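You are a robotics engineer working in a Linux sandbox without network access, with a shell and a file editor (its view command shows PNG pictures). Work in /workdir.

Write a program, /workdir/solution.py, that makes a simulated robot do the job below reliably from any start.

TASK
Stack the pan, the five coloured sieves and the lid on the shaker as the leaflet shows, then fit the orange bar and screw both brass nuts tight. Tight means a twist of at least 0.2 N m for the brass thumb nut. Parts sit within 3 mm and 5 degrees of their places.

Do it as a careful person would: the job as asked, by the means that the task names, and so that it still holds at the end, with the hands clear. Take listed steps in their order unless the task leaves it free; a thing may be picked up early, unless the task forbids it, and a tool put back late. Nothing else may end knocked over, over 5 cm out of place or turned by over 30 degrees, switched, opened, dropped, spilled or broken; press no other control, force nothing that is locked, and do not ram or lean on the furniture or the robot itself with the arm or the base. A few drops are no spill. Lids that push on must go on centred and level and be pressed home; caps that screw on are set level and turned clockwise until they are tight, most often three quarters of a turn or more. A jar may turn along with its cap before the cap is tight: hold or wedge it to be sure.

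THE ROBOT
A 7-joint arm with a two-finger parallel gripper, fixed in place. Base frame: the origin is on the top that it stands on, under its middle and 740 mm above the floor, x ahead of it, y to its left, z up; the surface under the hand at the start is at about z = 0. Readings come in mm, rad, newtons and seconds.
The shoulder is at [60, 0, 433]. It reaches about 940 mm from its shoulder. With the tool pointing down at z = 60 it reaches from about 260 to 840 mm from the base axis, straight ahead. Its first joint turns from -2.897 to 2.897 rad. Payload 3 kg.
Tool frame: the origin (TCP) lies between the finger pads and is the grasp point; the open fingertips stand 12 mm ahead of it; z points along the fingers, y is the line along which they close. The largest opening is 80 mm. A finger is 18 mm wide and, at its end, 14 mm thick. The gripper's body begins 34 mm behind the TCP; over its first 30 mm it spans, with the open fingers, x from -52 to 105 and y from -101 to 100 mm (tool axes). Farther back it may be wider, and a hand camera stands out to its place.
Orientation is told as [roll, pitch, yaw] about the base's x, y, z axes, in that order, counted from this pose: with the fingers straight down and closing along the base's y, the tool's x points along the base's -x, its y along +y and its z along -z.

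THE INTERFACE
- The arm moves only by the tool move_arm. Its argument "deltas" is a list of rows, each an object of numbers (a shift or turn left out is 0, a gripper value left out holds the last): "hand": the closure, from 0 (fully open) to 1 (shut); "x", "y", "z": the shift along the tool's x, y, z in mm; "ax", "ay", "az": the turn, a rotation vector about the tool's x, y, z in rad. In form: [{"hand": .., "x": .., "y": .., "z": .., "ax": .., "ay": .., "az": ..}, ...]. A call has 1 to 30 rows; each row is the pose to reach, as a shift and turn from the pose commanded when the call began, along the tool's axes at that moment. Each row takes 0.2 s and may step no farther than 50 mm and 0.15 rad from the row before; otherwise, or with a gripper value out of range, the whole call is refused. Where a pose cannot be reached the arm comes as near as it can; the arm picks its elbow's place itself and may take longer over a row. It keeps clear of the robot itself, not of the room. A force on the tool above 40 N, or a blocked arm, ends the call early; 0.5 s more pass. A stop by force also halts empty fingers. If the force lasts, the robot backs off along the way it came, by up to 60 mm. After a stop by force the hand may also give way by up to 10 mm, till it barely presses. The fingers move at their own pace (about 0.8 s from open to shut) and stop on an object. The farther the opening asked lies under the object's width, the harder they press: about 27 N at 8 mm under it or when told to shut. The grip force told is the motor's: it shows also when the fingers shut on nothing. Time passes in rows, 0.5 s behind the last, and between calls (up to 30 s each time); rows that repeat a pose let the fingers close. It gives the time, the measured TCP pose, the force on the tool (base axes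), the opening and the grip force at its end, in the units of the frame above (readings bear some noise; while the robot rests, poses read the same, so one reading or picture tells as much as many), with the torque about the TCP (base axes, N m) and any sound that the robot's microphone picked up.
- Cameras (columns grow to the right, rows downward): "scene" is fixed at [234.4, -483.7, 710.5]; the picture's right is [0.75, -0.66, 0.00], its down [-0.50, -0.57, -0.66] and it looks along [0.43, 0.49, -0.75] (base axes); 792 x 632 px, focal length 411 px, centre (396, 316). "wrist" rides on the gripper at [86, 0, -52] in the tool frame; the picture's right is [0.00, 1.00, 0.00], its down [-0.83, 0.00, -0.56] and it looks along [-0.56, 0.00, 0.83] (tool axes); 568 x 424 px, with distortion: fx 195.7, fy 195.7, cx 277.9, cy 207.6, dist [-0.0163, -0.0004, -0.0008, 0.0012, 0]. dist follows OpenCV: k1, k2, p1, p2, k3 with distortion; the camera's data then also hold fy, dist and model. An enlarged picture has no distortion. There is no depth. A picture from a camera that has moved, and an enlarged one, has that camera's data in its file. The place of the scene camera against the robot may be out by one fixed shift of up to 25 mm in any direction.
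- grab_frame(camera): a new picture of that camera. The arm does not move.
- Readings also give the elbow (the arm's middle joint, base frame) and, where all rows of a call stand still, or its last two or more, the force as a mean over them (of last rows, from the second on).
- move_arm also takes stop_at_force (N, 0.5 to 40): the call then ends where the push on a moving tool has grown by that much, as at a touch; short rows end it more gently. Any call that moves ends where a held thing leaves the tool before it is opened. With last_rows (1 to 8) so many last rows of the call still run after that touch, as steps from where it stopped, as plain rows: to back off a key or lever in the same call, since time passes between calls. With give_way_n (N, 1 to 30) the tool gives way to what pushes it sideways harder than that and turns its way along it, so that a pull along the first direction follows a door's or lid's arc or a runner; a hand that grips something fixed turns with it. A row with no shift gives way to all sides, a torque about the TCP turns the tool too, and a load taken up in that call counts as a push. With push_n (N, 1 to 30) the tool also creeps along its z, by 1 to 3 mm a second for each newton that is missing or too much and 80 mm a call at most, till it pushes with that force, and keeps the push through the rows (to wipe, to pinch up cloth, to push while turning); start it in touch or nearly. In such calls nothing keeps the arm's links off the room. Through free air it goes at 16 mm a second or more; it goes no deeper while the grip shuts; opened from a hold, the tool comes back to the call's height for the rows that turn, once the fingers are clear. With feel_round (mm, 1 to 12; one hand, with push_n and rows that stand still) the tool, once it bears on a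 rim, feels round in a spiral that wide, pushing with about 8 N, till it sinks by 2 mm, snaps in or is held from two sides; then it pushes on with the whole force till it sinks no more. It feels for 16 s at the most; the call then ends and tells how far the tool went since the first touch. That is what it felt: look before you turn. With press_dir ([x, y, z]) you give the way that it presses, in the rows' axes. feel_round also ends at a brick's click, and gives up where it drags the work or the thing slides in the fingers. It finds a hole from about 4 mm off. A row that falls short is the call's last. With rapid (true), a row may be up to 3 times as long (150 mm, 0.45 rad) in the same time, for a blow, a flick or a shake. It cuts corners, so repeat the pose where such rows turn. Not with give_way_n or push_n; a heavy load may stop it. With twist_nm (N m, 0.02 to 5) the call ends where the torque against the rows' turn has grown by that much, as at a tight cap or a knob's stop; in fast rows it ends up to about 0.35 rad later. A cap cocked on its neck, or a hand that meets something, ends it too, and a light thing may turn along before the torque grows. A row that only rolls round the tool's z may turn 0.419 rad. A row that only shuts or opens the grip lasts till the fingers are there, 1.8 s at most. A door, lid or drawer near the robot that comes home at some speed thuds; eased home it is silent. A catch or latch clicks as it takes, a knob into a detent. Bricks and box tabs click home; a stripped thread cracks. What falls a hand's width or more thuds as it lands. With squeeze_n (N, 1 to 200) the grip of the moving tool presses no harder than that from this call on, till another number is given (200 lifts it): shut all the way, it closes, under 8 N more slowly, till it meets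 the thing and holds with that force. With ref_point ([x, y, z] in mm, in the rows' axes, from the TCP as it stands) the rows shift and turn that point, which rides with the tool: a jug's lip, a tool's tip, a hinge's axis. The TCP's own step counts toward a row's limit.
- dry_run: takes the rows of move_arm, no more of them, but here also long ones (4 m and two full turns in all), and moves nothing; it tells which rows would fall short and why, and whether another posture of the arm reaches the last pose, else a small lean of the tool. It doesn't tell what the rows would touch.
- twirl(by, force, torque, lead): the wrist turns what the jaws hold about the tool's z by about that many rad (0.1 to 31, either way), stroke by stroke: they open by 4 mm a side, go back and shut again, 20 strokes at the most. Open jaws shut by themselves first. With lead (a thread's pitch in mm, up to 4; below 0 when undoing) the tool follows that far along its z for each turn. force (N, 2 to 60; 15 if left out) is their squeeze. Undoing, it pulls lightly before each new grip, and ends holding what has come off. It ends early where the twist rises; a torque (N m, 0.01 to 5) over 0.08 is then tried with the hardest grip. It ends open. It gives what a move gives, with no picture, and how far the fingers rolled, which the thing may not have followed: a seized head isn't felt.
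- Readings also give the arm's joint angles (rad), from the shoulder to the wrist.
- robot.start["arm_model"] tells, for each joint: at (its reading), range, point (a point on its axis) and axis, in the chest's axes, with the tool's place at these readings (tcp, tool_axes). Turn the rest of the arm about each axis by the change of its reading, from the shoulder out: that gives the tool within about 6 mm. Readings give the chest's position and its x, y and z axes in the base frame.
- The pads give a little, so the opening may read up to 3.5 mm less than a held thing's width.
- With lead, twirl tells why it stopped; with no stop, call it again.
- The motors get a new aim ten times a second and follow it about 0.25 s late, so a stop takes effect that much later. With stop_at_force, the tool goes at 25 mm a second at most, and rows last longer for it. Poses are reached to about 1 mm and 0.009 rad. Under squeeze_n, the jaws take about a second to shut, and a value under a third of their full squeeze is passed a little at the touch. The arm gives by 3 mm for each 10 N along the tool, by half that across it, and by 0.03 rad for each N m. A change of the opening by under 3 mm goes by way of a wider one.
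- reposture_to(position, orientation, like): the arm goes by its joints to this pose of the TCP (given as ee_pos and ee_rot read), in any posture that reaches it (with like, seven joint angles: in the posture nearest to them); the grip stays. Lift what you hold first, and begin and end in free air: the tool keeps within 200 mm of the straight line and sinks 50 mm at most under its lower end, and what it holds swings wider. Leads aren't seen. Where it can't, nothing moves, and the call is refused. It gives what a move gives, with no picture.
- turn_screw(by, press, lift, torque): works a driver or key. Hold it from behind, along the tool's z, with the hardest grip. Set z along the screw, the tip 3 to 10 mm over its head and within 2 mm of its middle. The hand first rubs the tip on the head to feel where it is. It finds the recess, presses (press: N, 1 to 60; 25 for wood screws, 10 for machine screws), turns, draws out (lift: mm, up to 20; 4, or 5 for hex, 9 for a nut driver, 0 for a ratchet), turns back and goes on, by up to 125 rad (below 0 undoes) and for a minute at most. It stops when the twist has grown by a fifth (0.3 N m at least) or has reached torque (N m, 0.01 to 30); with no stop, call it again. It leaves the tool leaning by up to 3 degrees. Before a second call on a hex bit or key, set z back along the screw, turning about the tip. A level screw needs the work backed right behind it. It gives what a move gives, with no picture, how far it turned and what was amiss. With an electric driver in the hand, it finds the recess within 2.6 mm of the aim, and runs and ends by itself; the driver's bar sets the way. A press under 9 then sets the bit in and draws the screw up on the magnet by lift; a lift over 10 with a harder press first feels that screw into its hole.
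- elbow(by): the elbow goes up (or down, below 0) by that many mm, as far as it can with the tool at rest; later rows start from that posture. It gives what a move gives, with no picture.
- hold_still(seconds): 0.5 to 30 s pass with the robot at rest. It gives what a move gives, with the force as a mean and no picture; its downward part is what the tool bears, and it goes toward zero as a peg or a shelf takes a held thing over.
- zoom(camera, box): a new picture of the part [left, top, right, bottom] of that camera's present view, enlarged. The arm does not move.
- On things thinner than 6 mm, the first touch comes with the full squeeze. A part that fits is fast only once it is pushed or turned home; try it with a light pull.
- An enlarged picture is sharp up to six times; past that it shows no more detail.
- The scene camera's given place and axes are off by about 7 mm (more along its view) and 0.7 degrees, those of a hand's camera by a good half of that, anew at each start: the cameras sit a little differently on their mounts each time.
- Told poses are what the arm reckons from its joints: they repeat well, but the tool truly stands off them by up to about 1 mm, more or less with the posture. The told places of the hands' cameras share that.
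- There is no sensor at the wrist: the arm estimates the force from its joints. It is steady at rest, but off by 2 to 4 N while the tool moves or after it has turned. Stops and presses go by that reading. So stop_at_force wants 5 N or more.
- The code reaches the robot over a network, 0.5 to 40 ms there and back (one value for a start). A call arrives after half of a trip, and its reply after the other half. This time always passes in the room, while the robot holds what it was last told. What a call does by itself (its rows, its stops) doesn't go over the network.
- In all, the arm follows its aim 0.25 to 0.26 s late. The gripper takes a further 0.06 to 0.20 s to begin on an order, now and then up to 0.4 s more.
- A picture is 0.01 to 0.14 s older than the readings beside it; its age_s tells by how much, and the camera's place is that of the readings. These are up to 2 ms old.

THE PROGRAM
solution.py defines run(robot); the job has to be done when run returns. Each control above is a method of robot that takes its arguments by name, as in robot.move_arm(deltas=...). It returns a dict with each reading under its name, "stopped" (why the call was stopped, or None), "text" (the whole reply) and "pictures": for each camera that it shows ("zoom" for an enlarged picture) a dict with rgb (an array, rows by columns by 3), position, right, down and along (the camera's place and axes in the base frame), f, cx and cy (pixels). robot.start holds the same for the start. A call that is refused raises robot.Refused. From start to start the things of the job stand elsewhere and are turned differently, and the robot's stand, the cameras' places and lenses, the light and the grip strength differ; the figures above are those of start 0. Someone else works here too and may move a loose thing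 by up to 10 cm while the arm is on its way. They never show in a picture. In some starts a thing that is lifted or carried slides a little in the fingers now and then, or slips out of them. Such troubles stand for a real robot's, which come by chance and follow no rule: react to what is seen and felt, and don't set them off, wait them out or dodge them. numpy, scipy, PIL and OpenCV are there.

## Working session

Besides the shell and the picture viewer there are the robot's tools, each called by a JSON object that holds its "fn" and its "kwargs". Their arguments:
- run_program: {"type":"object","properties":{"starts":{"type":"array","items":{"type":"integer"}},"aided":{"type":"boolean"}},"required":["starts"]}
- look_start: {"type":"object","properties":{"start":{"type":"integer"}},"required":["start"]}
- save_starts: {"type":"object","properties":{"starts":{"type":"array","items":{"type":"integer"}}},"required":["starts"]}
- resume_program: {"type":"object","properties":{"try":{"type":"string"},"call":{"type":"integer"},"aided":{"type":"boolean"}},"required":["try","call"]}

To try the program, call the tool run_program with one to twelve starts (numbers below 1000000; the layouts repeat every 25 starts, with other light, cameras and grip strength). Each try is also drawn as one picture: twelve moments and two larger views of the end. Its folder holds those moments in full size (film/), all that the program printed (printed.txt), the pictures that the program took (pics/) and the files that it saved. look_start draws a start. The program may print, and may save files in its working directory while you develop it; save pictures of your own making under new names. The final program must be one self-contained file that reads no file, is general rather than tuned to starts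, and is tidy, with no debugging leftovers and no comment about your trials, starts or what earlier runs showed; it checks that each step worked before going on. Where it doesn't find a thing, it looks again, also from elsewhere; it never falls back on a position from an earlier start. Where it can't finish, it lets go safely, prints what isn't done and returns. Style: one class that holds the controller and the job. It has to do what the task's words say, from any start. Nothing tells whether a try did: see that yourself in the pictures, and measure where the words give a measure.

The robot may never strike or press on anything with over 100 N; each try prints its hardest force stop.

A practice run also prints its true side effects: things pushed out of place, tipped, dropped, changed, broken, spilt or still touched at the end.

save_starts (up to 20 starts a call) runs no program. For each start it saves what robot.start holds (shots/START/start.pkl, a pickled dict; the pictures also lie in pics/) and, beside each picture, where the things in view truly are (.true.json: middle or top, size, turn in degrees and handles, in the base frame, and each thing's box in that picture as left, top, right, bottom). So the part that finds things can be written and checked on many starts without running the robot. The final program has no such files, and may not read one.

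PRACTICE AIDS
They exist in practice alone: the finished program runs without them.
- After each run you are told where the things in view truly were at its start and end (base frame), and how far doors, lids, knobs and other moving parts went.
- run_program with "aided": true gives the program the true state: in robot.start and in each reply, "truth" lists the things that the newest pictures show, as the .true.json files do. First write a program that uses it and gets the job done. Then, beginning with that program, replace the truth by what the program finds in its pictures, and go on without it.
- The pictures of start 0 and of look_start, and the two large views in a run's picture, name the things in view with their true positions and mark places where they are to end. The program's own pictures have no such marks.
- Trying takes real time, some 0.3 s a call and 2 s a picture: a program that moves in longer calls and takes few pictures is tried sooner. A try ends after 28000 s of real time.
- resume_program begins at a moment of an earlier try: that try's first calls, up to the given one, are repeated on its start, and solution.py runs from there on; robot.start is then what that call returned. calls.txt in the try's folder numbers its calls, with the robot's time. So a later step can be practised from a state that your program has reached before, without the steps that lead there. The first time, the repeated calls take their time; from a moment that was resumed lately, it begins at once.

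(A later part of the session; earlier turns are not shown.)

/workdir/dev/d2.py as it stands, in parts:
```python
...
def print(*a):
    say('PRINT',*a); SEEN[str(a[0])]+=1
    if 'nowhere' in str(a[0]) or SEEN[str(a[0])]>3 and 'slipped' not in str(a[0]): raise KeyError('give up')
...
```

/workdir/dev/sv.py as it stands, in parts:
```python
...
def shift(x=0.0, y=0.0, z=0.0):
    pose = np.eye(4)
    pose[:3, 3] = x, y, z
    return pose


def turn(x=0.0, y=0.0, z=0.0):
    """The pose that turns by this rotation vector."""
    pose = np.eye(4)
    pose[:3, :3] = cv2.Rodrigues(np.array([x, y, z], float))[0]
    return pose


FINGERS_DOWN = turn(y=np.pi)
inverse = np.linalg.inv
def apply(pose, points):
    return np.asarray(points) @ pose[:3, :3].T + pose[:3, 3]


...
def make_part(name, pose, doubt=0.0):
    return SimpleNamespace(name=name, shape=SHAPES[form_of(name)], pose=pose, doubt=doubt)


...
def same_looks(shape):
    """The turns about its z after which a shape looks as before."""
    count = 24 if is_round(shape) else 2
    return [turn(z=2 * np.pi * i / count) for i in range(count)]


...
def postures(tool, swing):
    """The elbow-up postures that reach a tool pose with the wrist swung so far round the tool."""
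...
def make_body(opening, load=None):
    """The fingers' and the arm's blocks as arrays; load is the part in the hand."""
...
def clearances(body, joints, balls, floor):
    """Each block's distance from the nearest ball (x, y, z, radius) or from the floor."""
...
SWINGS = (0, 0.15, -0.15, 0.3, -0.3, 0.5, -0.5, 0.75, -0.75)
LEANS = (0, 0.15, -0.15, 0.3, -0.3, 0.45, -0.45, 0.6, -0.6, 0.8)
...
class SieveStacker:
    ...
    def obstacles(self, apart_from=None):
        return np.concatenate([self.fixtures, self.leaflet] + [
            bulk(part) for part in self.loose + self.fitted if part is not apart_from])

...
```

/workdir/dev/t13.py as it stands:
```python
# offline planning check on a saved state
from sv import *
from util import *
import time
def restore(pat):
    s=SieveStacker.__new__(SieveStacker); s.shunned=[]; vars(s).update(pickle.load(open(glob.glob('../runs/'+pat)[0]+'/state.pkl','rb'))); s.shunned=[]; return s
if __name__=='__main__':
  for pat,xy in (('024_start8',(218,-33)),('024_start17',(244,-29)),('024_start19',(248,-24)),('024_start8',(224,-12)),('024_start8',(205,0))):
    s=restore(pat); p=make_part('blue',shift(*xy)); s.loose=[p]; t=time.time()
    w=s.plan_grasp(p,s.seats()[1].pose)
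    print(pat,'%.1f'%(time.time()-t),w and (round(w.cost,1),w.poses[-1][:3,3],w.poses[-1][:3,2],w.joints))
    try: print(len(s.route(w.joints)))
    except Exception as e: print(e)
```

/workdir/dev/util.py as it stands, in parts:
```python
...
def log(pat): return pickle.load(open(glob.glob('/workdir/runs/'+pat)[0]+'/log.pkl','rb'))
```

View /workdir/dev/a.png

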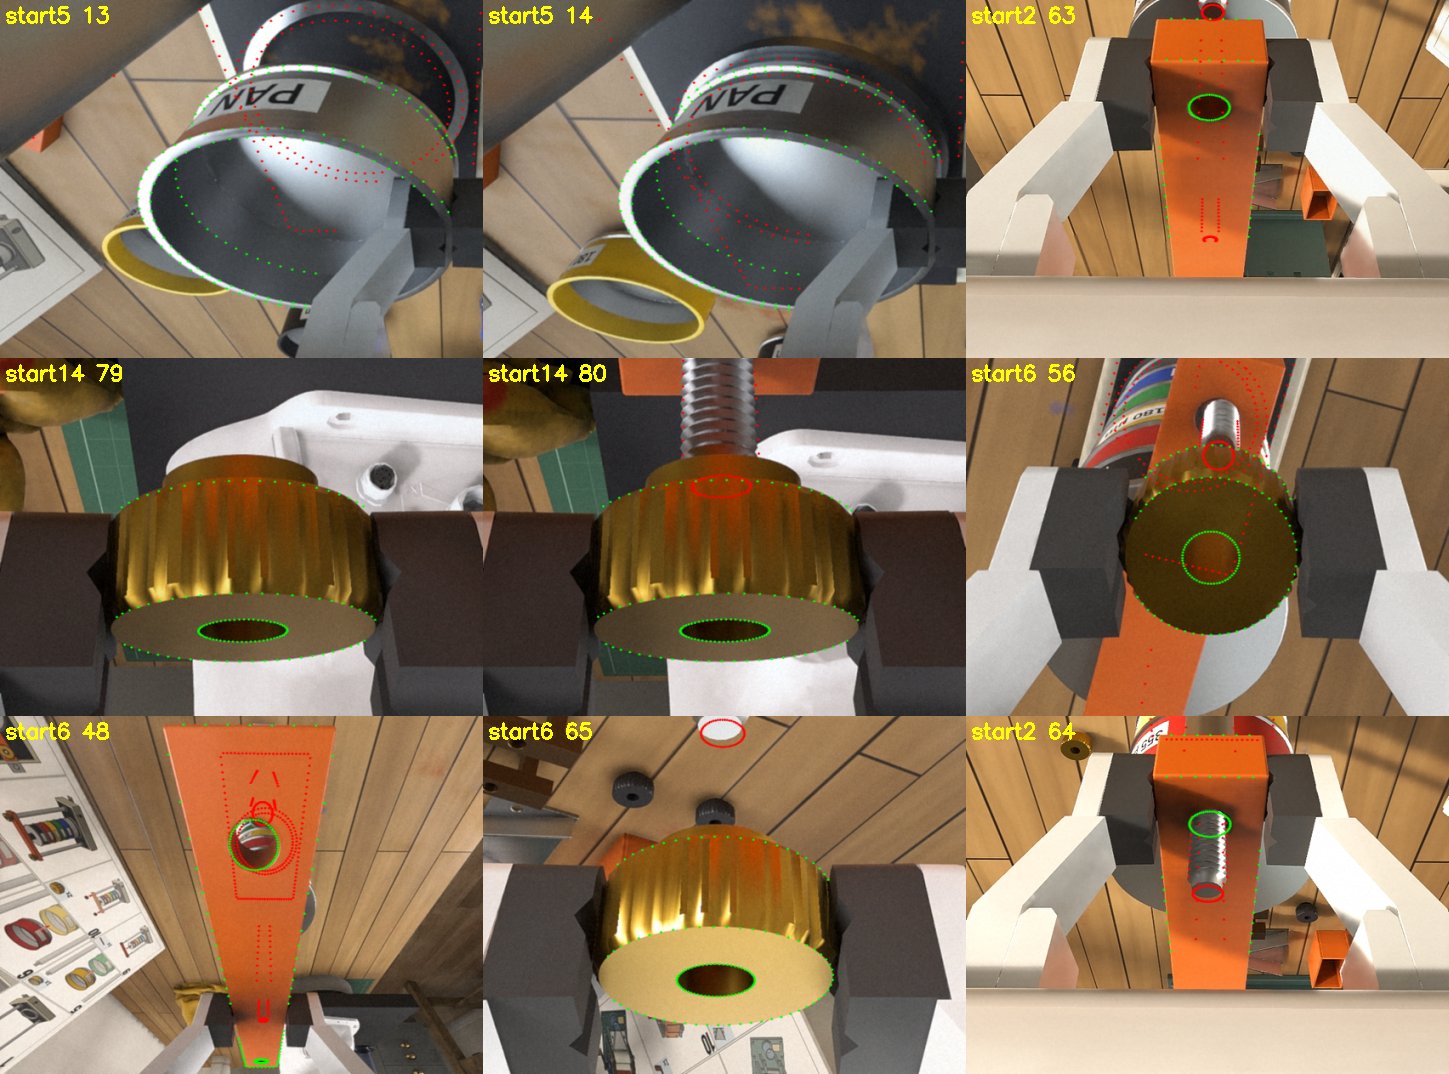

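```bash
cd /workdir/runs; grep survey 026_start12/out.txt | tail -1 | cut -c1-250; grep survey 026_start19/out.txt | tail -1| cut -c1-250; grep -B3 -A3 'no clear way' 026_start12/out.txt 026_start13/out.txt 026_start19/out.txt | cut -c1-260; grep -B4 -A1 "blue isn't" 026_start2/out.txt 026_start7/out.txt | cut -c1-250;  grep -B5 "nut doesn't sit" 026_start7/out.txt | cut -c1-200; grep -B2 "didn't close" 026_start19/out.txt | cut -c1-200; grep -A3 "didn't close" 026_start19/out.txt | grep survey | cut -c1-200; cd ../dev; cat > t15.py <<'E'
from t13 import *
for pat in ('026_start12','026_start19'):
    s=restore(pat); S,L=log(pat)
    import re
    line=[l for l in open('../runs/'+pat+'/out.txt') if 'survey' in l][-1]
    xy={'026_start12':(48,528,26),'026_start19':(468,-287,133)}[pat]
    p=make_part('bar',shift(*xy[:2])@turn(z=np.radians(xy[2]))); s.loose=[p]
    body=make_body(35); balls=s.obstacles(p)
    for x in (0,-30,30,-58,58,-80,80):
        best=(-99,)
        for spin in same_looks(p.shape):
            for lean in LEANS:
                w=p.pose@spin@shift(x,0,2.5+12*np.cos(lean)+9*abs(np.sin(lean)))@FINGERS_DOWN@turn(y=lean)
                for sw in SWINGS:
                    for q in postures(w,sw):
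                        g=clearances(body,q,balls,np.where(np.arange(16)<4,-20,0))
                        if g.min()>best[0]: best=(round(g.min(),1),g.argmin(),lean,sw,apply(inverse(S),w[:3,3]),q)
        print(pat,x,*best)
E
python3 t15.py
```

```text
 399.2  survey 23.9s bar(-54.1,134.0,0.0) nut(189.9,-200.0,0.0) nut(301.4,-115.2,0.0) nut(16.8,109.6,0.0) leaflet [ 60. 271. 132.] clutter 1110
 325.9  survey 12.2s nut(250.5,-105.4,0.0) bar(24.0,-75.9,0.0) nut(233.2,-44.7,0.0) leaflet [ 52. 271. 132.] clutter 986
026_start12/out.txt- 220.4   meas 46  yellow q0.96 (0.0,0.7,108.1|z 0.003,0.002,1.0|x 15) d [0.2 0.7 0.1]
026_start12/out.txt- 222.3 FIT red
026_start12/out.txt- 222.3  plan plan_grasp 0.4s ('10.0', '(-191.7,-37.0,77.0|z -0.000,-0.000,-1.0|x 30)', '(-191.7,-37.0,27.0|z -0.000,-0.000,-1.0|x 30)', '[ 1.53  0.47  0.    2.87  0.   -0.2  -2.92]')
026_start12/out.txt: 224.3 PRINT there is no clear way for the arm
026_start12/out.txt- 238.7 FIT red
026_start12/out.txt- 241.9  survey 16.3s lid(173.6,120.7,0.0) nut(190.0,-199.9,0.0) red(-173.5,-68.7,0.0) nut(301.6,-115.1,0.0) black(-307.6,193.8,0.0) bar(-52.8,137.1,0.0) leaflet [ 60. 271. 132.] clutter 1105
026_start12/out.txt- 241.9  plan plan_grasp 0.3s ('9.5', '(-137.8,-78.3,77.0|z 0.000,0.000,-1.0|x -105)', '(-137.8,-78.3,27.0|z 0.000,0.000,-1.0|x -105)', '[ 1.33  0.48  0.    2.83  0.   -0.16 -0.77]')
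--
026_start13/out.txt:  11.1 PRINT there is no clear way for the arm
026_start13/out.txt-  20.7   route 2.2s
026_start13/out.txt-  35.3 FIT pan
026_start13/out.txt-  39.9  survey 16.2s bar(-59.2,-171.9,0.0) lid(137.3,-62.9,0.0) nut(166.4,-152.4,0.0) blue(-290.3,-83.6,0.0) nut(90.0,-171.0,0.0) yellow(29.8,153.4,0.0) green(268.2,-221.7,0.0) red(-162.2,6.6,0.0) black(-176.4,129.5,0.0) pan(250.6,115.9,0.0
--
026_start19/out.txt:  11.0 PRINT there is no clear way for the arm
026_start19/out.txt-  32.7 FIT pan
026_start19/out.txt-  49.6  survey 99.4s blue(-318.0,-45.4,0.0) nut(250.4,-105.5,0.0) green(79.5,-199.8,0.0) nut(233.0,-44.7,0.0) red(-94.4,-190.3,0.0) bar(24.0,-76.0,0.0) yellow(-131.2,93.0,0.0) lid(163.5,127.1,0.0) black(-293.9,75.3,0.0) pan(286.1,102.3,0.0)
026_start19/out.txt-  49.6  plan plan_grasp 0.3s ('14.7', '(260.0,76.1,77.0|z -0.000,0.000,-1.0|x -45)', '(260.0,76.1,27.0|z -0.000,0.000,-1.0|x -45)', '[-0.47  1.24  0.    1.    0.    0.9  -2.04]')
026_start2/out.txt-  94.9 FIT blue
026_start2/out.txt-  98.5  survey 40.2s bar(-0.6,116.4,0.0) red(-133.0,-97.5,0.0) blue(20.7,-178.6,0.0) nut(123.7,-116.9,0.0) lid(161.4,107.8,0.0) green(223.9,-26.8,0.0) black(-304.8,207.8,0.0) nut(69.6,71.7,0.0) yellow(-166.2,126.1,0.0) nut(-74.5,11
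026_start2/out.txt-  98.5  plan plan_grasp 0.7s ('10.0', '(-15.0,-169.1,77.0|z 0.000,0.000,-1.0|x -105)', '(-15.0,-169.1,27.0|z 0.000,0.000,-1.0|x -105)', '[-0.8   0.52  0.    2.61  0.    0.01 -1.33]')
026_start2/out.txt- 112.1   meas 24 pick_up/pick_up blue q0.10 (25.6,-173.7,1.2|z -0.001,-0.000,1.0|x -0) d [4.9 4.9 1.2]
026_start2/out.txt: 112.1 PRINT the blue isn't where it was seen
026_start2/out.txt- 114.6 FIT blue
--
026_start7/out.txt-  94.3 FIT blue
026_start7/out.txt-  97.4  survey 24.7s nut(209.9,-16.9,0.0) green(181.0,-208.9,0.0) nut(131.0,-51.6,0.0) bar(-104.3,-97.0,0.0) yellow(-203.3,132.1,0.0) blue(39.8,-198.2,0.0) red(-19.3,139.3,0.0) lid(145.4,114.0,0.0) black(-336.4,84.7,0.0) leaflet [ 
026_start7/out.txt-  97.4  plan plan_grasp 0.4s ('9.9', '(4.1,-188.6,77.0|z 0.000,0.000,-1.0|x -105)', '(4.1,-188.6,27.0|z 0.000,0.000,-1.0|x -105)', '[-0.85  0.53  0.    2.55  0.    0.05 -1.37]')
026_start7/out.txt- 110.6   meas 24 pick_up/pick_up blue q0.13 (46.0,-191.6,0.4|z -0.002,-0.006,1.0|x -0) d [6.2 6.6 0.4]
026_start7/out.txt: 110.6 PRINT the blue isn't where it was seen
026_start7/out.txt- 113.1 FIT blue
 483.7   meas 73 measure_held nut q0.85 (74.6,-125.7,257.7|z -0.019,0.001,1.0|x -0) d [ 0.4 -0.6 -0.3]
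 485.4   meas 74 measure_held/lower_onto nut q0.88 (73.6,-0.3,256.9|z -0.021,-0.014,1.0|x -0) d [ 0.1  0.2 -0.1]
 491.0    mv lower_onto [ 0.2 -0.   0.   0.7  2.  -1.8] [-2.4, -0.3, 2.8] 25.7
 491.0   meas 75 measure_held/lower_onto nut q0.73 (73.4,-0.1,227.5|z 0.003,-0.010,1.0|x 0) d [-0.4  0.   0.2]
 493.4   meas 76  nut q0.80 (74.7,-0.5,227.0|z -0.055,0.027,1.0|x 0) d [ 0.7 -0.5 -0.5]
 493.4 PRINT the nut doesn't sit in its place
 220.7   posture off [ 0.  0.  4.  1. 11. 11.  1.] [ 0.03  0.   -0.07 -0.   -0.15  0.    0.11]
 220.7   meas 45 pick_up/pick_up black q0.95 (-293.0,73.2,-0.0|z 0.002,0.002,1.0|x -0) d [ 1.  -2.1 -0. ]
 225.5 PRINT the fingers didn't close on the black
 233.1  survey 18.9s nut(250.4,-105.5,0.0) bar(23.6,-75.9,0.0) nut(232.9,-45.0,0.0) lid(164.3,128.3,0.0) black(-305.0,15.1,0.0) leaflet [ 52. 271. 132.] clutter 932
026_start12 0 -2.2 4 -0.45 -0.3 [-52.09 134.77  17.22] [ 1.36  0.88  0.16  1.95  0.46  0.61 -2.54]
026_start12 -30 1.8 4 0 -0.15 [-23.75 124.92  14.5 ] [ 1.63  0.85 -0.06  2.08  0.2   0.22 -2.2 ]
026_start12 30 1.3 4 -0.15 -0.15 [-23.75 124.92  15.71] [ 1.84  0.87 -0.22  2.11  0.2   0.12  1.05]
026_start12 -58 -4.8 11 0.45 0.75 [  2.7  115.73  17.22] [ 1.9   0.93 -0.41  2.03 -0.96  0.12 -0.97]
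026_start12 58 -9.9 11 -0.3 0.5 [  2.7  115.73  16.62] [ 1.76  0.89 -0.27  2.06 -0.64  0.11  1.78]
026_start12 -80 -15.7 4 0.45 0.3 [ 23.48 108.5   17.22] [ 2.04  1.   -0.52  2.07 -0.37  0.02 -1.46]
026_start12 80 -15.7 4 -0.45 0.3 [ 23.48 108.5   17.22] [ 2.04  1.   -0.52  2.07 -0.37  0.02  1.69]
026_start19 0 -18.4 4 0.45 0 [ 24.17 -76.98  17.22] [-0.73  0.88  0.09  1.91  0.    0.8   0.16]
026_start19 -30 -18.4 4 -0.6 0.3 [ 54.16 -77.9   17.49] [-1.18  1.15  0.58  1.6  -0.52  1.19 -2.69]
026_start19 30 -15.5 2 0 0.75 [ 54.16 -77.9   14.5 ] [-1.23  0.96  0.48  2.03 -1.11  0.44  0.95]
026_start19 -58 -13.2 1 -0.6 -0.5 [ 82.14 -78.76  17.49] [ 0.04  1.43 -0.94  1.41  1.06  1.54 -3.49]
026_start19 58 -13.2 0 0.8 -0.3 [ 82.14 -78.76  17.32] [-0.29  1.35 -0.58  1.16  0.64  1.64 -0.15]
026_start19 -80 2.9 11 -0.3 0.5 [104.13 -79.43  16.62] [-1.36  1.24  0.78  1.65 -0.93  1.02 -2.49]
026_start19 80 3.0 0 0.6 0 [104.13 -79.43  17.49] [-0.74  1.13  0.09  1.36  0.    1.25  0.14]
```

```bash
cd /workdir/dev && cat build.sh && wc -l s*.py && cat s0_head.py
```

```text
#!/bin/bash
cd /workdir/dev; cat s0_head.py s1_vision.py s2_arm.py s3_job.py > sv.py; cat sv.py "$@" > ../solution.py; python3 -c "import ast;ast.parse(open('/workdir/solution.py').read())"; wc -l ../solution.py
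   214 s0_head.py
   401 s1_vision.py
   139 s2_arm.py
   544 s3_job.py
     9 show.py
  1298 sv.py
  2605 total
"""Builds the sieve stack on the shaker and clamps it with the bar and the two nuts.

Lengths are in mm and angles in rad. A pose is a 4 x 4 matrix in the base frame. A part's own
frame has its origin in the middle of its foot, with z pointing up through it.
"""
import itertools
from collections import Counter
from contextlib import suppress
from types import SimpleNamespace

import cv2
import numpy as np
from scipy.sparse.csgraph import dijkstra
from scipy.spatial.distance import cdist
from scipy.spatial.transform import Rotation

# ------------------------------------------------------------------------------------- the kit

STACK = ("pan", "blue", "green", "yellow", "red", "black", "lid")  # as on the leaflet, bottom up
SEAT_Z = 36.0        # top of the shaker's mat
NEST_PITCH = 24.0    # height that each nested sieve adds
ROD_X = 74.0         # each rod's distance from the shaker's middle
BAR_Z = 208.0        # the rods' shoulders
NUT_Z = 220.0        # top of the fitted bar
STUD_TOP = 237.0
THREAD_START = 227.5  # a nut slips down the stud this far before its thread takes
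THREAD_PITCH = 1.25
NUT_TORQUE = 0.2     # N m
LEAFLET_WIDTH, LEAFLET_HEIGHT, LEAFLET_LEAN = 420.0, 297.0, 0.47
LEAST_QUALITY = 0.55  # share of a shape's outline that must lie on edges for it to count as seen
MAP_STEP = 4

# Each part's usual hue (degrees), saturation and brightness.
COLOURS = {"pan": (0, 0, 140), "blue": (226, 0.54, 150), "green": (126, 0.42, 140),
           "yellow": (46, 0.6, 190), "red": (4, 0.58, 160), "black": (30, 0.04, 54),
           "lid": (0, 0, 65), "bar": (19, 0.63, 200), "nut": (37, 0.78, 160)}

# The solid: tubes (inner radius, outer radius, bottom, top) and boxes (half x, half y, top).
# Its clear edges: circles and holes (x, radius, z), frames (half x, half y, z) and
# the flanks of posts (x, radius, bottom, top); face is the height of the clearest.
# paint: circles along which its colour shows. grips: where the fingertips go (x, y, z); there the
# part is width thick and the fingers open to gape. overlap: how far it sinks into its seat.
SHAPES = {
    "sieve": dict(
        half=(39, 39), height=30, face=30,
        tubes=[(0, 34, 0, 1), (36, 38.8, 6, 7.8), (36.5, 37.7, 1, 29)],
        circles=[(0, 38.85, 29.45), (0, 36.2, 29.45), (0, 39.25, 7.8), (0, 38, 8.3),
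                 (0, 36.25, 19.8)],
        paint=[(0, 37.5, 30), (0, 36.2, 24.5)],
        grips=[(0, 37, 15), (0, -37, 15)], width=3, gape=22, overlap=6),
    "lid": dict(
        half=(39, 39), height=27, face=9,
        tubes=[(0, 34, 0, 6), (0, 38.5, 6, 8.6), (0, 11.5, 9, 26.5)],
        circles=[(0, 38.7, 8.7), (0, 11.7, 26.7), (0, 11.9, 8.85)],
        paint=[(0, 6, 27)],
        grips=[(0, 0, 12)], width=23.5, gape=40, overlap=6),
    "nut": dict(
        half=(13.5, 13.5), height=14, face=14,
        tubes=[(4.3, 7.8, 0, 4), (4.3, 12.3, 4, 14)],
        circles=[(0, 12.44, 14), (0, 13.1, 4.7)], holes=[(0, 4.14, 14)],
        paint=[(0, 8.5, 14), (0, 13, 9)],
        grips=[(0, 0, 2.5)], width=25.5, gape=37, overlap=STUD_TOP - THREAD_START),
    "bar": dict(
        half=(90, 12), height=12, face=12,
        boxes=[(90, 12, 12)], frames=[(90, 12, 0), (90, 12, 12)],
        circles=[], holes=[(x, 4.65, 12) for x in (-ROD_X, ROD_X)],
        paint=[(x, 7, 12) for x in (-50, 0, 50)],
        grips=[(x, 0, 2.5) for x in (0, -30, 30, -58, 58, -80, 80)],
        width=24, gape=35, overlap=STUD_TOP - BAR_Z),
    "shaker": dict(
        boxes=[(87, 46, SEAT_Z)], tubes=[(36, 40.8, SEAT_Z, 43)],
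        frames=[(87, 46, 37.4)],
        circles=[(0, 40.85, 43.7), (0, 35.8, 43.7), (-ROD_X, 3, 237.4), (ROD_X, 3, 237.4)],
        posts=[(x, radius, bottom, top) for x in (-ROD_X, ROD_X)
               for radius, bottom, top in ((6.9, 120, 200), (3.97, 220, 234))]),
}

# ------------------------------------------------------------------------------------ geometry


def shift(x=0.0, y=0.0, z=0.0):
    pose = np.eye(4)
    pose[:3, 3] = x, y, z
    return pose


def turn(x=0.0, y=0.0, z=0.0):
    """The pose that turns by this rotation vector."""
    pose = np.eye(4)
    pose[:3, :3] = cv2.Rodrigues(np.array([x, y, z], float))[0]
    return pose


FINGERS_DOWN = turn(y=np.pi)
inverse = np.linalg.inv


def apply(pose, points):
    return np.asarray(points) @ pose[:3, :3].T + pose[:3, 3]


def unit(vectors):
    return vectors / (np.linalg.norm(vectors, axis=-1, keepdims=True) + 1e-12)


def nudged(pose, step):
    """The pose after a shift and a turn (six numbers) along its own axes."""
    return pose @ shift(*step[:3]) @ turn(*step[3:])


def step_between(start, end):
    """The six numbers that nudge one pose into the other."""
    change = inverse(start) @ end
    return np.r_[change[:3, 3], Rotation.from_matrix(change[:3, :3]).as_rotvec()]


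def distance(pose, other):
    return np.linalg.norm(pose[:3, 3] - other[:3, 3])


def tilt_of(pose):
    return np.arccos(np.clip(pose[2, 2], -1, 1))


def yaw_of(pose):
    return np.arctan2(pose[1, 0] - pose[0, 1], pose[0, 0] + pose[1, 1])


def levelled(pose, z):
    """The pose set upright at this height."""
    return shift(pose[0, 3], pose[1, 3], z) @ turn(z=yaw_of(pose))


def ring(radius, z, count, x=0.0):
    angles = np.arange(count) * 2 * np.pi / count
    return np.c_[x + radius * np.cos(angles), radius * np.sin(angles), np.full(count, z)]


def lattice(*axes):
    """Every combination of the values given for each axis, as rows."""
    return np.stack(np.meshgrid(*axes, indexing="ij"), -1).reshape(-1, len(axes)).astype(float)


def span(half, step):
    """Values from -half to half, zero among them, at most step apart."""
    return np.linspace(-half, half, 2 * int(np.ceil(half / step)) + 1)


def balls_at(points, radius):
    return np.c_[points, np.full(len(points), radius)]


# --------------------------------------------------------------------------------------- parts


def form_of(name):
    return name if name in SHAPES else "sieve"


def make_part(name, pose, doubt=0.0):
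    return SimpleNamespace(name=name, shape=SHAPES[form_of(name)], pose=pose, doubt=doubt)


def is_round(shape):
    return "frames" not in shape


def same_looks(shape):
    """The turns about its z after which a shape looks as before."""
    count = 24 if is_round(shape) else 2
    return [turn(z=2 * np.pi * i / count) for i in range(count)]


def leeway(shape, sideways, upward, tilt):
    """How far each of the six numbers of a shape's pose may be off."""
    yaw = 1e-3 if is_round(shape) else sideways / 70
    return np.array([sideways, sideways, upward, tilt, tilt, yaw])


def sits_at(pose, seat):
    """Whether a measured pose, if there is one, is level and at the seat."""
    return pose is not None and distance(pose, seat) < 2.5 and tilt_of(pose) < 0.06


def distinct(sightings):
    """The least doubtful sighting of each part, the surest first."""
    parts = []
    for part in sorted(sightings, key=lambda sighting: sighting.doubt):
        if all(distance(part.pose, other.pose) > 22 for other in parts):
            parts.append(part)
    return parts


def bulk(part):
    """A part's upper faces as balls (x, y, z, radius)."""
    shape = part.shape
    points = [lattice(span(x - 2, 12), span(y - 2, 25), top - 2)
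              for x, y, top in shape.get("boxes", ())]
    points += [ring(outer - 2, top - 2, int(8 + outer / 2.5))
               for _, outer, _, top in shape.get("tubes", ())[-2:]]
    points.append(ring(shape["half"][1] / 2, 2, 6))
    return balls_at(apply(part.pose, np.concatenate(points)), 2.5)


def shaker_bulk(pose):
    """The shaker's base with its controls and feet, its rods and its studs, as balls."""
    balls = np.concatenate([
        lattice(span(86, 12), span(47, 16), SEAT_Z - 8, 8),
        lattice(span(80, 10), [-55, 55], 15, 7), lattice([-100, 100], span(10, 10), 2, 7),
        lattice([-ROD_X, ROD_X], 0, np.arange(BAR_Z - 4, SEAT_Z, -6), 7.5),
        lattice([-ROD_X, ROD_X], 0, np.arange(STUD_TOP - 3, BAR_Z, -5), 4.5)])
    return np.c_[apply(pose, balls[:, :3]), balls[:, 3]]
```

```bash
cd /workdir/dev && cat s1_vision.py
```

```text
# ------------------------------------------------------------------------------------ pictures


def gradients(rgb):
    """An image with its colour slopes and their noise level."""
    rgb = rgb.astype(np.float32)
    smooth = cv2.GaussianBlur(rgb, (0, 0), 1.1)
    gx, gy = (cv2.Sobel(smooth, -1, *order, scale=1 / 8) for order in ((1, 0), (0, 1)))
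    grain = np.percentile(np.sqrt((gx ** 2 + gy ** 2).sum(-1)), 35)
    return dict(rgb=rgb, slopes=(gx, gy), grain=max(0.25, grain))


def make_view(picture):
    """A picture with its camera."""
    axes = np.array([picture["right"], picture["down"], picture["along"]], float)
    return SimpleNamespace(
        **gradients(picture["rgb"]), eye=np.array(picture["position"], float),
        axes=Rotation.from_matrix(axes).as_matrix(), f=picture["f"],
        centre=np.array([picture["cx"], picture["cy"]]) - 0.5, hand=None)


def camera_pose(view):
    pose = shift(*view.eye)
    pose[:3, :3] = view.axes.T
    return pose


def place_camera(view, pose):
    view.eye, view.axes = pose[:3, 3], pose[:3, :3].T


def project(view, points):
    local = (points - view.eye) @ view.axes.T
    return view.f * local[..., :2] / np.maximum(local[..., 2:], 1e-3) + view.centre


def pixels_per_mm(view, points):
    return view.f / np.maximum((points - view.eye) @ view.axes[2], 1.0)


def read(image, pixels, outside=0.0):
    """The image's values at a 2-D array of pixel places."""
    return cv2.remap(image, pixels.astype(np.float32), None, cv2.INTER_LINEAR,
                     borderValue=(outside,) * 4)


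def in_sight(view, points):
    """Which points lie within the picture and not behind the gripper."""
    pixels = project(view, points)
    seen = ((pixels > 2) & (pixels < np.array(view.rgb.shape[1::-1]) - 3)).all(-1)
    if view.hand is not None:
        to_tool = inverse(view.tool)
        eye = apply(to_tool, view.eye)
        rays = apply(to_tool, points) - eye + 1e-9
        for low, high in view.hand:
            a, b = (low - eye) / rays, (high - eye) / rays
            enter, leave = np.minimum(a, b).max(-1), np.maximum(a, b).min(-1)
            seen &= (enter > leave) | (enter > 1) | (leave < 0)
    return seen


def unhidden(shape, pose, view, points):
    """Which points, given in a shape's frame, show in the view."""
    rays = unit(apply(inverse(pose), view.eye) - points)
    x, y, z = (points[:, None] + rays[:, None] * np.arange(0.7, 90, 1.1)[:, None]).T
    radius, inside = np.hypot(x, y), np.zeros(x.shape, bool)
    for inner, outer, bottom, top in shape.get("tubes", ()):
        inside |= (radius >= inner) & (radius < outer) & (z > bottom) & (z < top)
    for half_x, half_y, top in shape.get("boxes", ()):
        inside |= (abs(x) < half_x) & (abs(y) < half_y) & (z > 0) & (z < top)
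    return ~inside.any(0) & in_sight(view, apply(pose, points))


def edges_of(shape, eye):
    """Points on a shape's edges and their tangents, in its frame."""
    edges, around = [], np.cross([0, 0, 1], ring(1, 0, 60))
    for x, radius, z in shape["circles"] + shape.get("holes", []):
        edges.append((ring(radius, z, 60, x), around))
    for half_x, half_y, z in shape.get("frames", ()):
        edges.append((lattice(span(half_x - 3, 6), [-half_y, half_y], z), [1, 0, 0]))
        edges.append((lattice([-half_x, half_x], span(half_y - 3, 4), z), [0, 1, 0]))
    for x, radius, bottom, top in shape.get("posts", ()):
        graze = np.arccos(min(1, radius / np.hypot(eye[0] - x, eye[1])))
        for angle in np.arctan2(eye[1], eye[0] - x) + np.array([-graze, graze]):
            edges.append((lattice(x + radius * np.cos(angle), radius * np.sin(angle),
                                  np.linspace(bottom, top, 10)), [0, 0, 1]))
    return (np.concatenate([points for points, _ in edges]),
            np.concatenate([np.broadcast_to(way, points.shape) for points, way in edges]))


def outline(shape, pose, view):
    """A shape's visible edge points (in its frame) and the edges' normals in the picture."""
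    points, tangents = edges_of(shape, apply(inverse(pose), view.eye))
    seen = unhidden(shape, pose, view, points)
    points, tangents = points[seen], tangents[seen]
    along = unit(project(view, apply(pose, points + 0.1 * tangents))
                 - project(view, apply(pose, points)))
    return points, along[:, ::-1] * [1, -1]


def doubled(directions):
    """Directions in a plane with their angles doubled, so that opposite ones become the same."""
    x, y = directions[:, 0], directions[:, 1]
    return np.c_[x * x - y * y, 2 * x * y]


def edge_field(slopes, grain, blur):
    """Each pixel's edge direction as a double-angle vector, nearly one long on a clear edge."""
    gx, gy = slopes
    field = np.dstack([(gx * gx - gy * gy).sum(-1), 2 * (gx * gy).sum(-1)])
    field = cv2.GaussianBlur(field, (0, 0), blur)
    power = np.linalg.norm(field, axis=-1)
    around = cv2.GaussianBlur(power, (0, 0), 2 + 2 * blur)
    return field / (0.7 * power + 0.5 * around + float(2.5 * grain) ** 2)[..., None]


def best_match(shape, view, pose, freedom):
    """Searches round a pose, from coarse to fine, for the one whose outline lies best on edges.

    freedom: how far each of the pose's six numbers may be off.
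    """
    points, normals = outline(shape, pose, view)
    if len(points) < 20:
        return pose
    thinning = len(points) // 160 + 1
    points, wanted = points[::thinning], doubled(normals[::thinning])
    levers = np.r_[1, 1, 1, np.sqrt((points ** 2).sum(1).mean() - (points ** 2).mean(0))]
    scale, chance = pixels_per_mm(view, pose[:3, 3]), np.random.default_rng(0)
    steps = chance.uniform(-1, 1, (1500, 6)) * freedom
    for coarseness in np.geomspace(max(1.2, (levers * freedom).max() / 4), 0.4, 6):
        turns = Rotation.from_rotvec(steps[:, 3:]).as_matrix()
        pixels = project(view, apply(pose, points @ turns.transpose(0, 2, 1) + steps[:, None, :3]))
        left, top = (max(0, int(pixels[..., i].min()) - 8) for i in (0, 1))
        right, bottom = (int(pixels[..., i].max()) + 8 for i in (0, 1))
        field = edge_field([s[top:bottom, left:right] for s in view.slopes], view.grain,
                           np.clip(0.5 * coarseness * scale, 0.5, 10))
        scores = (read(field, pixels - (left, top)) * wanted).sum((1, 2))
        best = steps[np.argsort(-scores)[:25]]
        jitter = chance.normal(size=(600, 6)) * np.minimum(freedom, coarseness / levers) / 2
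        steps = np.r_[best, np.repeat(best, 24, 0) + jitter].clip(np.negative(freedom), freedom)
    return nudged(pose, steps[0])


def edge_marks(shape, pose, view, reach):
    """The picture's edges that lie within reach (mm) of the outline's points."""
    points, normals = outline(shape, pose, view)
    if not len(points):
        return None
    world = apply(pose, points)
    pixels, scale = project(view, world), pixels_per_mm(view, world)
    taps = np.linspace(-1, 1, 31)
    offsets = np.maximum(reach * scale, 2.0)[:, None] * taps
    gx, gy = (read(s, pixels[:, None] + offsets[..., None] * normals[:, None])
              for s in view.slopes)
    nx, ny = normals.T[..., None, None]
    across = np.linalg.norm(gx * nx + gy * ny, axis=-1)
    along = np.linalg.norm(gx * ny - gy * nx, axis=-1)
    peak = (across > 2.5 * view.grain) & (across > 2 * along)
    peak[:, 1:-1] &= (across[:, 1:-1] >= across[:, :-2]) & (across[:, 1:-1] > across[:, 2:])
    peak[:, [0, -1]] = False
    best = (peak * np.sqrt(across) * np.exp(-1.5 * taps ** 2)).argmax(1)
    found = peak.any(1)
    pixels += offsets[np.arange(len(points)), best, None] * normals
    return SimpleNamespace(view=view, points=points[found], normals=normals[found],
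                           pixels=pixels[found], sought=len(points),
                           noise=np.hypot(0.6, 0.12 * scale[found]))


def misfit(marks, pose):
    """How far each edge mark lies off the outline, in units of its noise."""
    offsets = project(marks.view, apply(pose, marks.points)) - marks.pixels
    return (offsets * marks.normals).sum(1) / marks.noise


def solve(errors, step, freedom, rounds=5):
    """Adjusts step to make errors(step) small, giving little heed to those that stay large.

    freedom: how far each of step's numbers is likely to be from zero.
    """
    freedom = np.asarray(freedom, float)
    for _ in range(rounds):
        now = errors(step)
        slopes = np.array([errors(step + 1e-3 * row) - now for row in np.diag(freedom)]) * 1e3
        weighted = slopes / (1 + (now / max(1, 2 * np.median(abs(now)))) ** 2)
        step = step - freedom * np.linalg.solve(weighted @ slopes.T + 9 * np.eye(len(step)),
                                                weighted @ now + 9 * step / freedom)
    return step


def locate(shape, view, expected, freedom):
    """A shape's pose near the expected one, and the share of its outline that lies on edges."""
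    pose = best_match(shape, view, expected, freedom)
    step = step_between(expected, pose)
    for reach in (1.3, 0.9, 0.8):
        marks = edge_marks(shape, pose, view, reach)
        if marks is None or len(marks.points) < 20:
            return pose, 0.0
        step = solve(lambda trial, m=marks: misfit(m, nudged(expected, trial)), step, freedom)
        pose = nudged(expected, step)
    return pose, (abs(misfit(marks, pose)) < 2).sum() / max(50, marks.sought)


def flatten(view, plane, half_x, half_y, step):
    """The picture laid out on a plane: the grid's points, their colours and which are seen."""
    x, y = np.meshgrid(span(half_x, step), span(half_y, step))
    points = apply(plane, np.dstack([x, y, 0 * x]))
    return points, read(view.rgb, project(view, points)), in_sight(view, points)


def peaks(score, spacing, count, least):
    """Rows and columns of the highest local maxima."""
    tops = (score >= cv2.dilate(score, np.ones((spacing, spacing)))) & (score > least)
    return sorted(zip(*np.nonzero(tops)), key=lambda place: -score[place])[:count]


def turned_grid(half, step, yaw):
    """The coordinates of a square grid's points along axes that are turned by yaw."""
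    x, y = np.meshgrid(*[np.arange(-(half // step), half // step + 1) * step] * 2)
    return x * np.cos(yaw) + y * np.sin(yaw), y * np.cos(yaw) - x * np.sin(yaw)


def zone_mean(image, zone):
    return cv2.filter2D(image.astype(np.float32), -1, (zone / zone.sum()).astype(np.float32))


def shaker_guesses(view, around, half, step):
    """Poses where the picture shows a bright ring on a dark mat within a bright border."""
    points, rgb, seen = flatten(view, shift(*around[:2], SEAT_Z + 3), half, half, step)
    light = np.log(rgb.mean(-1) + 20)
    radius = np.hypot(*turned_grid(110, step, 0))
    inner = zone_mean(light, radius < 32)
    hoop = zone_mean(light, abs(radius - 38.5) < 3) - inner
    yaws = np.arange(18) * np.pi / 18
    scores = []
    for yaw in yaws:
        a, b = turned_grid(110, step, yaw)
        beyond = np.maximum(abs(a) - 87, abs(b) - 45)
        mat = (beyond < -3) & (radius > 45)
        dark = np.max([inner, zone_mean(light, mat & (a > 0)), zone_mean(light, mat & (a < 0))], 0)
        border = np.minimum(*(zone_mean(light, (abs(beyond - 4) < 4) & (side * b > 0))
                              for side in (-1, 1)))
        scores.append(border - dark)
    score = np.sqrt(np.max(scores, 0).clip(0) * hoop.clip(0))
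    score *= zone_mean(seen, radius < 60) > 0.9
    return [shift(*points[i, j, :2]) @ turn(z=yaws[np.argmax([s[i, j] for s in scores])])
            for i, j in peaks(score, 25, 4, 0.08)]


def find_shaker(views, around, half):
    """The shaker's pose as the best of these views shows it, or None."""
    found = [(0.55, None)]
    for view in views:
        for pose in shaker_guesses(view, around, half, 3):
            pose, quality = locate(SHAPES["shaker"], view, pose, (10, 10, 10, 0.02, 0.02, 0.13))
            found.append((quality, levelled(pose, 0)))
    return max(found, key=lambda entry: entry[0])[1]


def calibrate(views, mount, shaker):
    """The wrist camera's pose in the tool frame and the shaker's pose that best fit the views."""
    shape, marks = SHAPES["shaker"], []
    for view in views:
        pose, quality = locate(shape, view, shaker, (18, 18, 12, 0.02, 0.02, 0.05))
        if quality > 0.5:
            marks.append(edge_marks(shape, pose, view, 0.8))
    if len(marks) < 3:
        return None

    def poses(trial):
        for view in views:
            place_camera(view, view.tool @ nudged(mount, trial[:6]))
        return nudged(mount, trial[:6]), nudged(shaker, trial[6:])

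    def errors(trial):
        pose = poses(trial)[1]
        return np.concatenate([misfit(m, pose) for m in marks])

    step = np.zeros(12)
    for _ in range(3):
        step = solve(errors, step, (4, 4, 4, 0.01, 0.01, 0.01, 10, 10, 0.2, 0.002, 0.002, 0.1))
        marks = [edge_marks(shape, poses(step)[1], m.view, 0.8) for m in marks]
    return poses(step)


def stitched(tiles):
    """One view made of enlarged pictures that were all taken from the same pose."""
    f = tiles[0].f
    corners = np.concatenate([(np.array([(1, 1), np.array(t.rgb.shape[1::-1]) - 2]) - t.centre)
                              * f / t.f for t in tiles])
    centre, (width, height) = -corners.min(0), np.ptp(corners, axis=0).astype(int)
    rays = (np.dstack(np.meshgrid(np.arange(width), np.arange(height))) - centre) / f
    rgb = np.full((height, width, 3), np.nan, np.float32)
    for tile in tiles:
        rgb = np.where(np.isnan(rgb), read(tile.rgb, rays * tile.f + tile.centre, np.nan), rgb)
    return SimpleNamespace(**{**vars(tiles[0]), **gradients(np.nan_to_num(rgb)), "centre": centre})


def part_guesses(shape, view, area, count=10):
    """Upright poses on the table where the picture has edges like those of a shape's top face.

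    area: a pose on the table with the half length and half width to search round it.
    """
    plane, half_x, half_y = area
    step = 1.0 if max(shape["half"]) < 20 else 2.0
    grid, rgb, _ = flatten(view, plane @ shift(z=shape["face"]), half_x, half_y, step)
    field = edge_field(gradients(rgb)["slopes"], view.grain, 0.8)
    points, tangents = edges_of(shape, np.array([0, 0, 1000]))
    top, reach = abs(points[:, 2] - shape["face"]) < 2, int(np.hypot(*shape["half"]) / step) + 1
    yaws = np.arange(0, np.pi, 0.07) if "frames" in shape else [0.0]
    score, which = np.zeros(grid.shape[:2], np.float32), np.zeros(grid.shape[:2])
    for yaw in yaws:
        columns, rows, _ = np.rint(apply(turn(z=yaw), points[top]) / step).astype(int).T + reach
        kernel = np.zeros((2 * reach + 1, 2 * reach + 1, 2), np.float32)
        np.add.at(kernel, (rows, columns), -doubled(apply(turn(z=yaw), tangents[top])) / top.sum())
        match = sum(cv2.filter2D(field[..., i], -1, kernel[..., i]) for i in (0, 1))
        score, which = np.maximum(score, match), np.where(match > score, yaw, which)
    return [shift(*grid[place][:2]) @ turn(z=yaw_of(plane) + which[place])
            for place in peaks(score, 9, count, 0.22)]


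def shade(hue, saturation, brightness):
    """A colour as a point in a space where distance tells unlikeness."""
    angle = np.radians(hue)
    return np.array([saturation * np.cos(angle), saturation * np.sin(angle),
                     0.2 * np.log(brightness + 1)])


def identify(form, pose, view, names):
    """The named part that a thing of this form is most like in colour; None if it is like none."""
    shape, shades = SHAPES[form], []
    for x, radius, z in shape["paint"]:
        points = ring(radius, z, 60, x)
        points = apply(pose, points[unhidden(shape, pose, view, points)])
        if len(points):
            rgb = np.median(read(view.rgb, project(view, points)[None]), 1, keepdims=True)
            shades.append(shade(*cv2.cvtColor(rgb, cv2.COLOR_RGB2HSV)[0, 0]))
    if not shades:
        return None
    seen = np.mean(shades, 0)
    seen[:2] = max((each[:2] for each in shades), key=np.linalg.norm)  # glare pales a colour
    doubt, name = min((np.linalg.norm(seen - shade(*COLOURS[name])), name)
                      for name in names if form_of(name) == form)
    return make_part(name, pose, doubt) if doubt < 0.35 else None


def find_parts(view, area, names):
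    """Those of the named parts that stand upright on the bench within an area."""
    found = []
    for form in sorted(set(map(form_of, names))):
        shape = SHAPES[form]
        for guess in part_guesses(shape, view, area):
            pose, quality = locate(shape, view, guess, leeway(shape, 4, 1.5, 0.01))
            part = identify(form, pose, view, names) if quality > LEAST_QUALITY else None
            if part:
                found.append(make_part(part.name, levelled(pose, 0), part.doubt + 1 - quality))
    return found


def bench_map(view, area):
    """A grid on the bench, which of its points are seen bare and which are seen covered."""
    grid, rgb, seen = flatten(view, *area, MAP_STEP)
    light = np.log(cv2.GaussianBlur(rgb, (0, 0), 0.7) + 10)
    chroma = light[..., :2] - light[..., 1:]
    near = seen & (np.linalg.norm(grid - area[0][:3, 3], axis=-1) < 280)
    likeness = (chroma @ [1, 1j]) / complex(*np.median(chroma[near], 0))
    bare = ((abs(np.angle(likeness)) < 0.3) & (abs(likeness) > 0.45) & (abs(likeness) < 1.7)
            & (light.mean(-1) > np.median(light[near]) - 0.75))
    bare = cv2.morphologyEx(bare.astype(np.uint8), cv2.MORPH_CLOSE, np.ones((3, 3))) > 0
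    return grid, seen & bare, seen & ~bare


def leaflet_balls(grid, bare, covered, grid_yaw):
    """The leaning leaflet as balls, found by its long straight foot; none if it isn't seen."""
    half = LEAFLET_WIDTH / 2
    best, foot = 0.55, None
    for yaw in np.r_[span(0.3, 0.03), np.pi + span(0.3, 0.03)]:
        a, b = turned_grid(half + 60, MAP_STEP, yaw)
        behind = abs(b - 15) < 15
        score = (zone_mean(covered, behind & (abs(a) < half))
                 * zone_mean(bare, (abs(b + 10) < 10) & (abs(a) < half))
                 * (2 + zone_mean(bare, behind & (abs(abs(a) - half - 25) < 20))) / 3)
        if score.max() > best:
            best = score.max()
            foot = shift(*grid.reshape(-1, 3)[score.argmax()]) @ turn(z=grid_yaw + yaw)
    if foot is None:
        return np.zeros((0, 4))
    sheet = lattice(span(half, 21), 0, np.linspace(0, LEAFLET_HEIGHT, 14))
    return balls_at(apply(foot @ turn(x=-LEAFLET_LEAN), sheet), 6)


def clutter_balls(grid, covered, eye, known):
    """Low heaps of balls where the bench is covered by something other than the known balls."""
    depth = cv2.distanceTransform(covered.astype(np.uint8), cv2.DIST_L2, 3)[::3, ::3] * MAP_STEP
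    fringe = (depth > 0) & (depth < 50)
    points = grid[::3, ::3][fringe]
    points[:, 2] = np.minimum(10 + 1.5 * depth[fringe], 55)
    stretch = eye[2] / (eye[2] - known[:, 2])
    shadows = eye[:2] + (known[:, :2] - eye[:2]) * stretch[:, None]
    return balls_at(points[(cdist(points[:, :2], shadows) > 20 + known[:, 3] * stretch).all(1)], 5)
```

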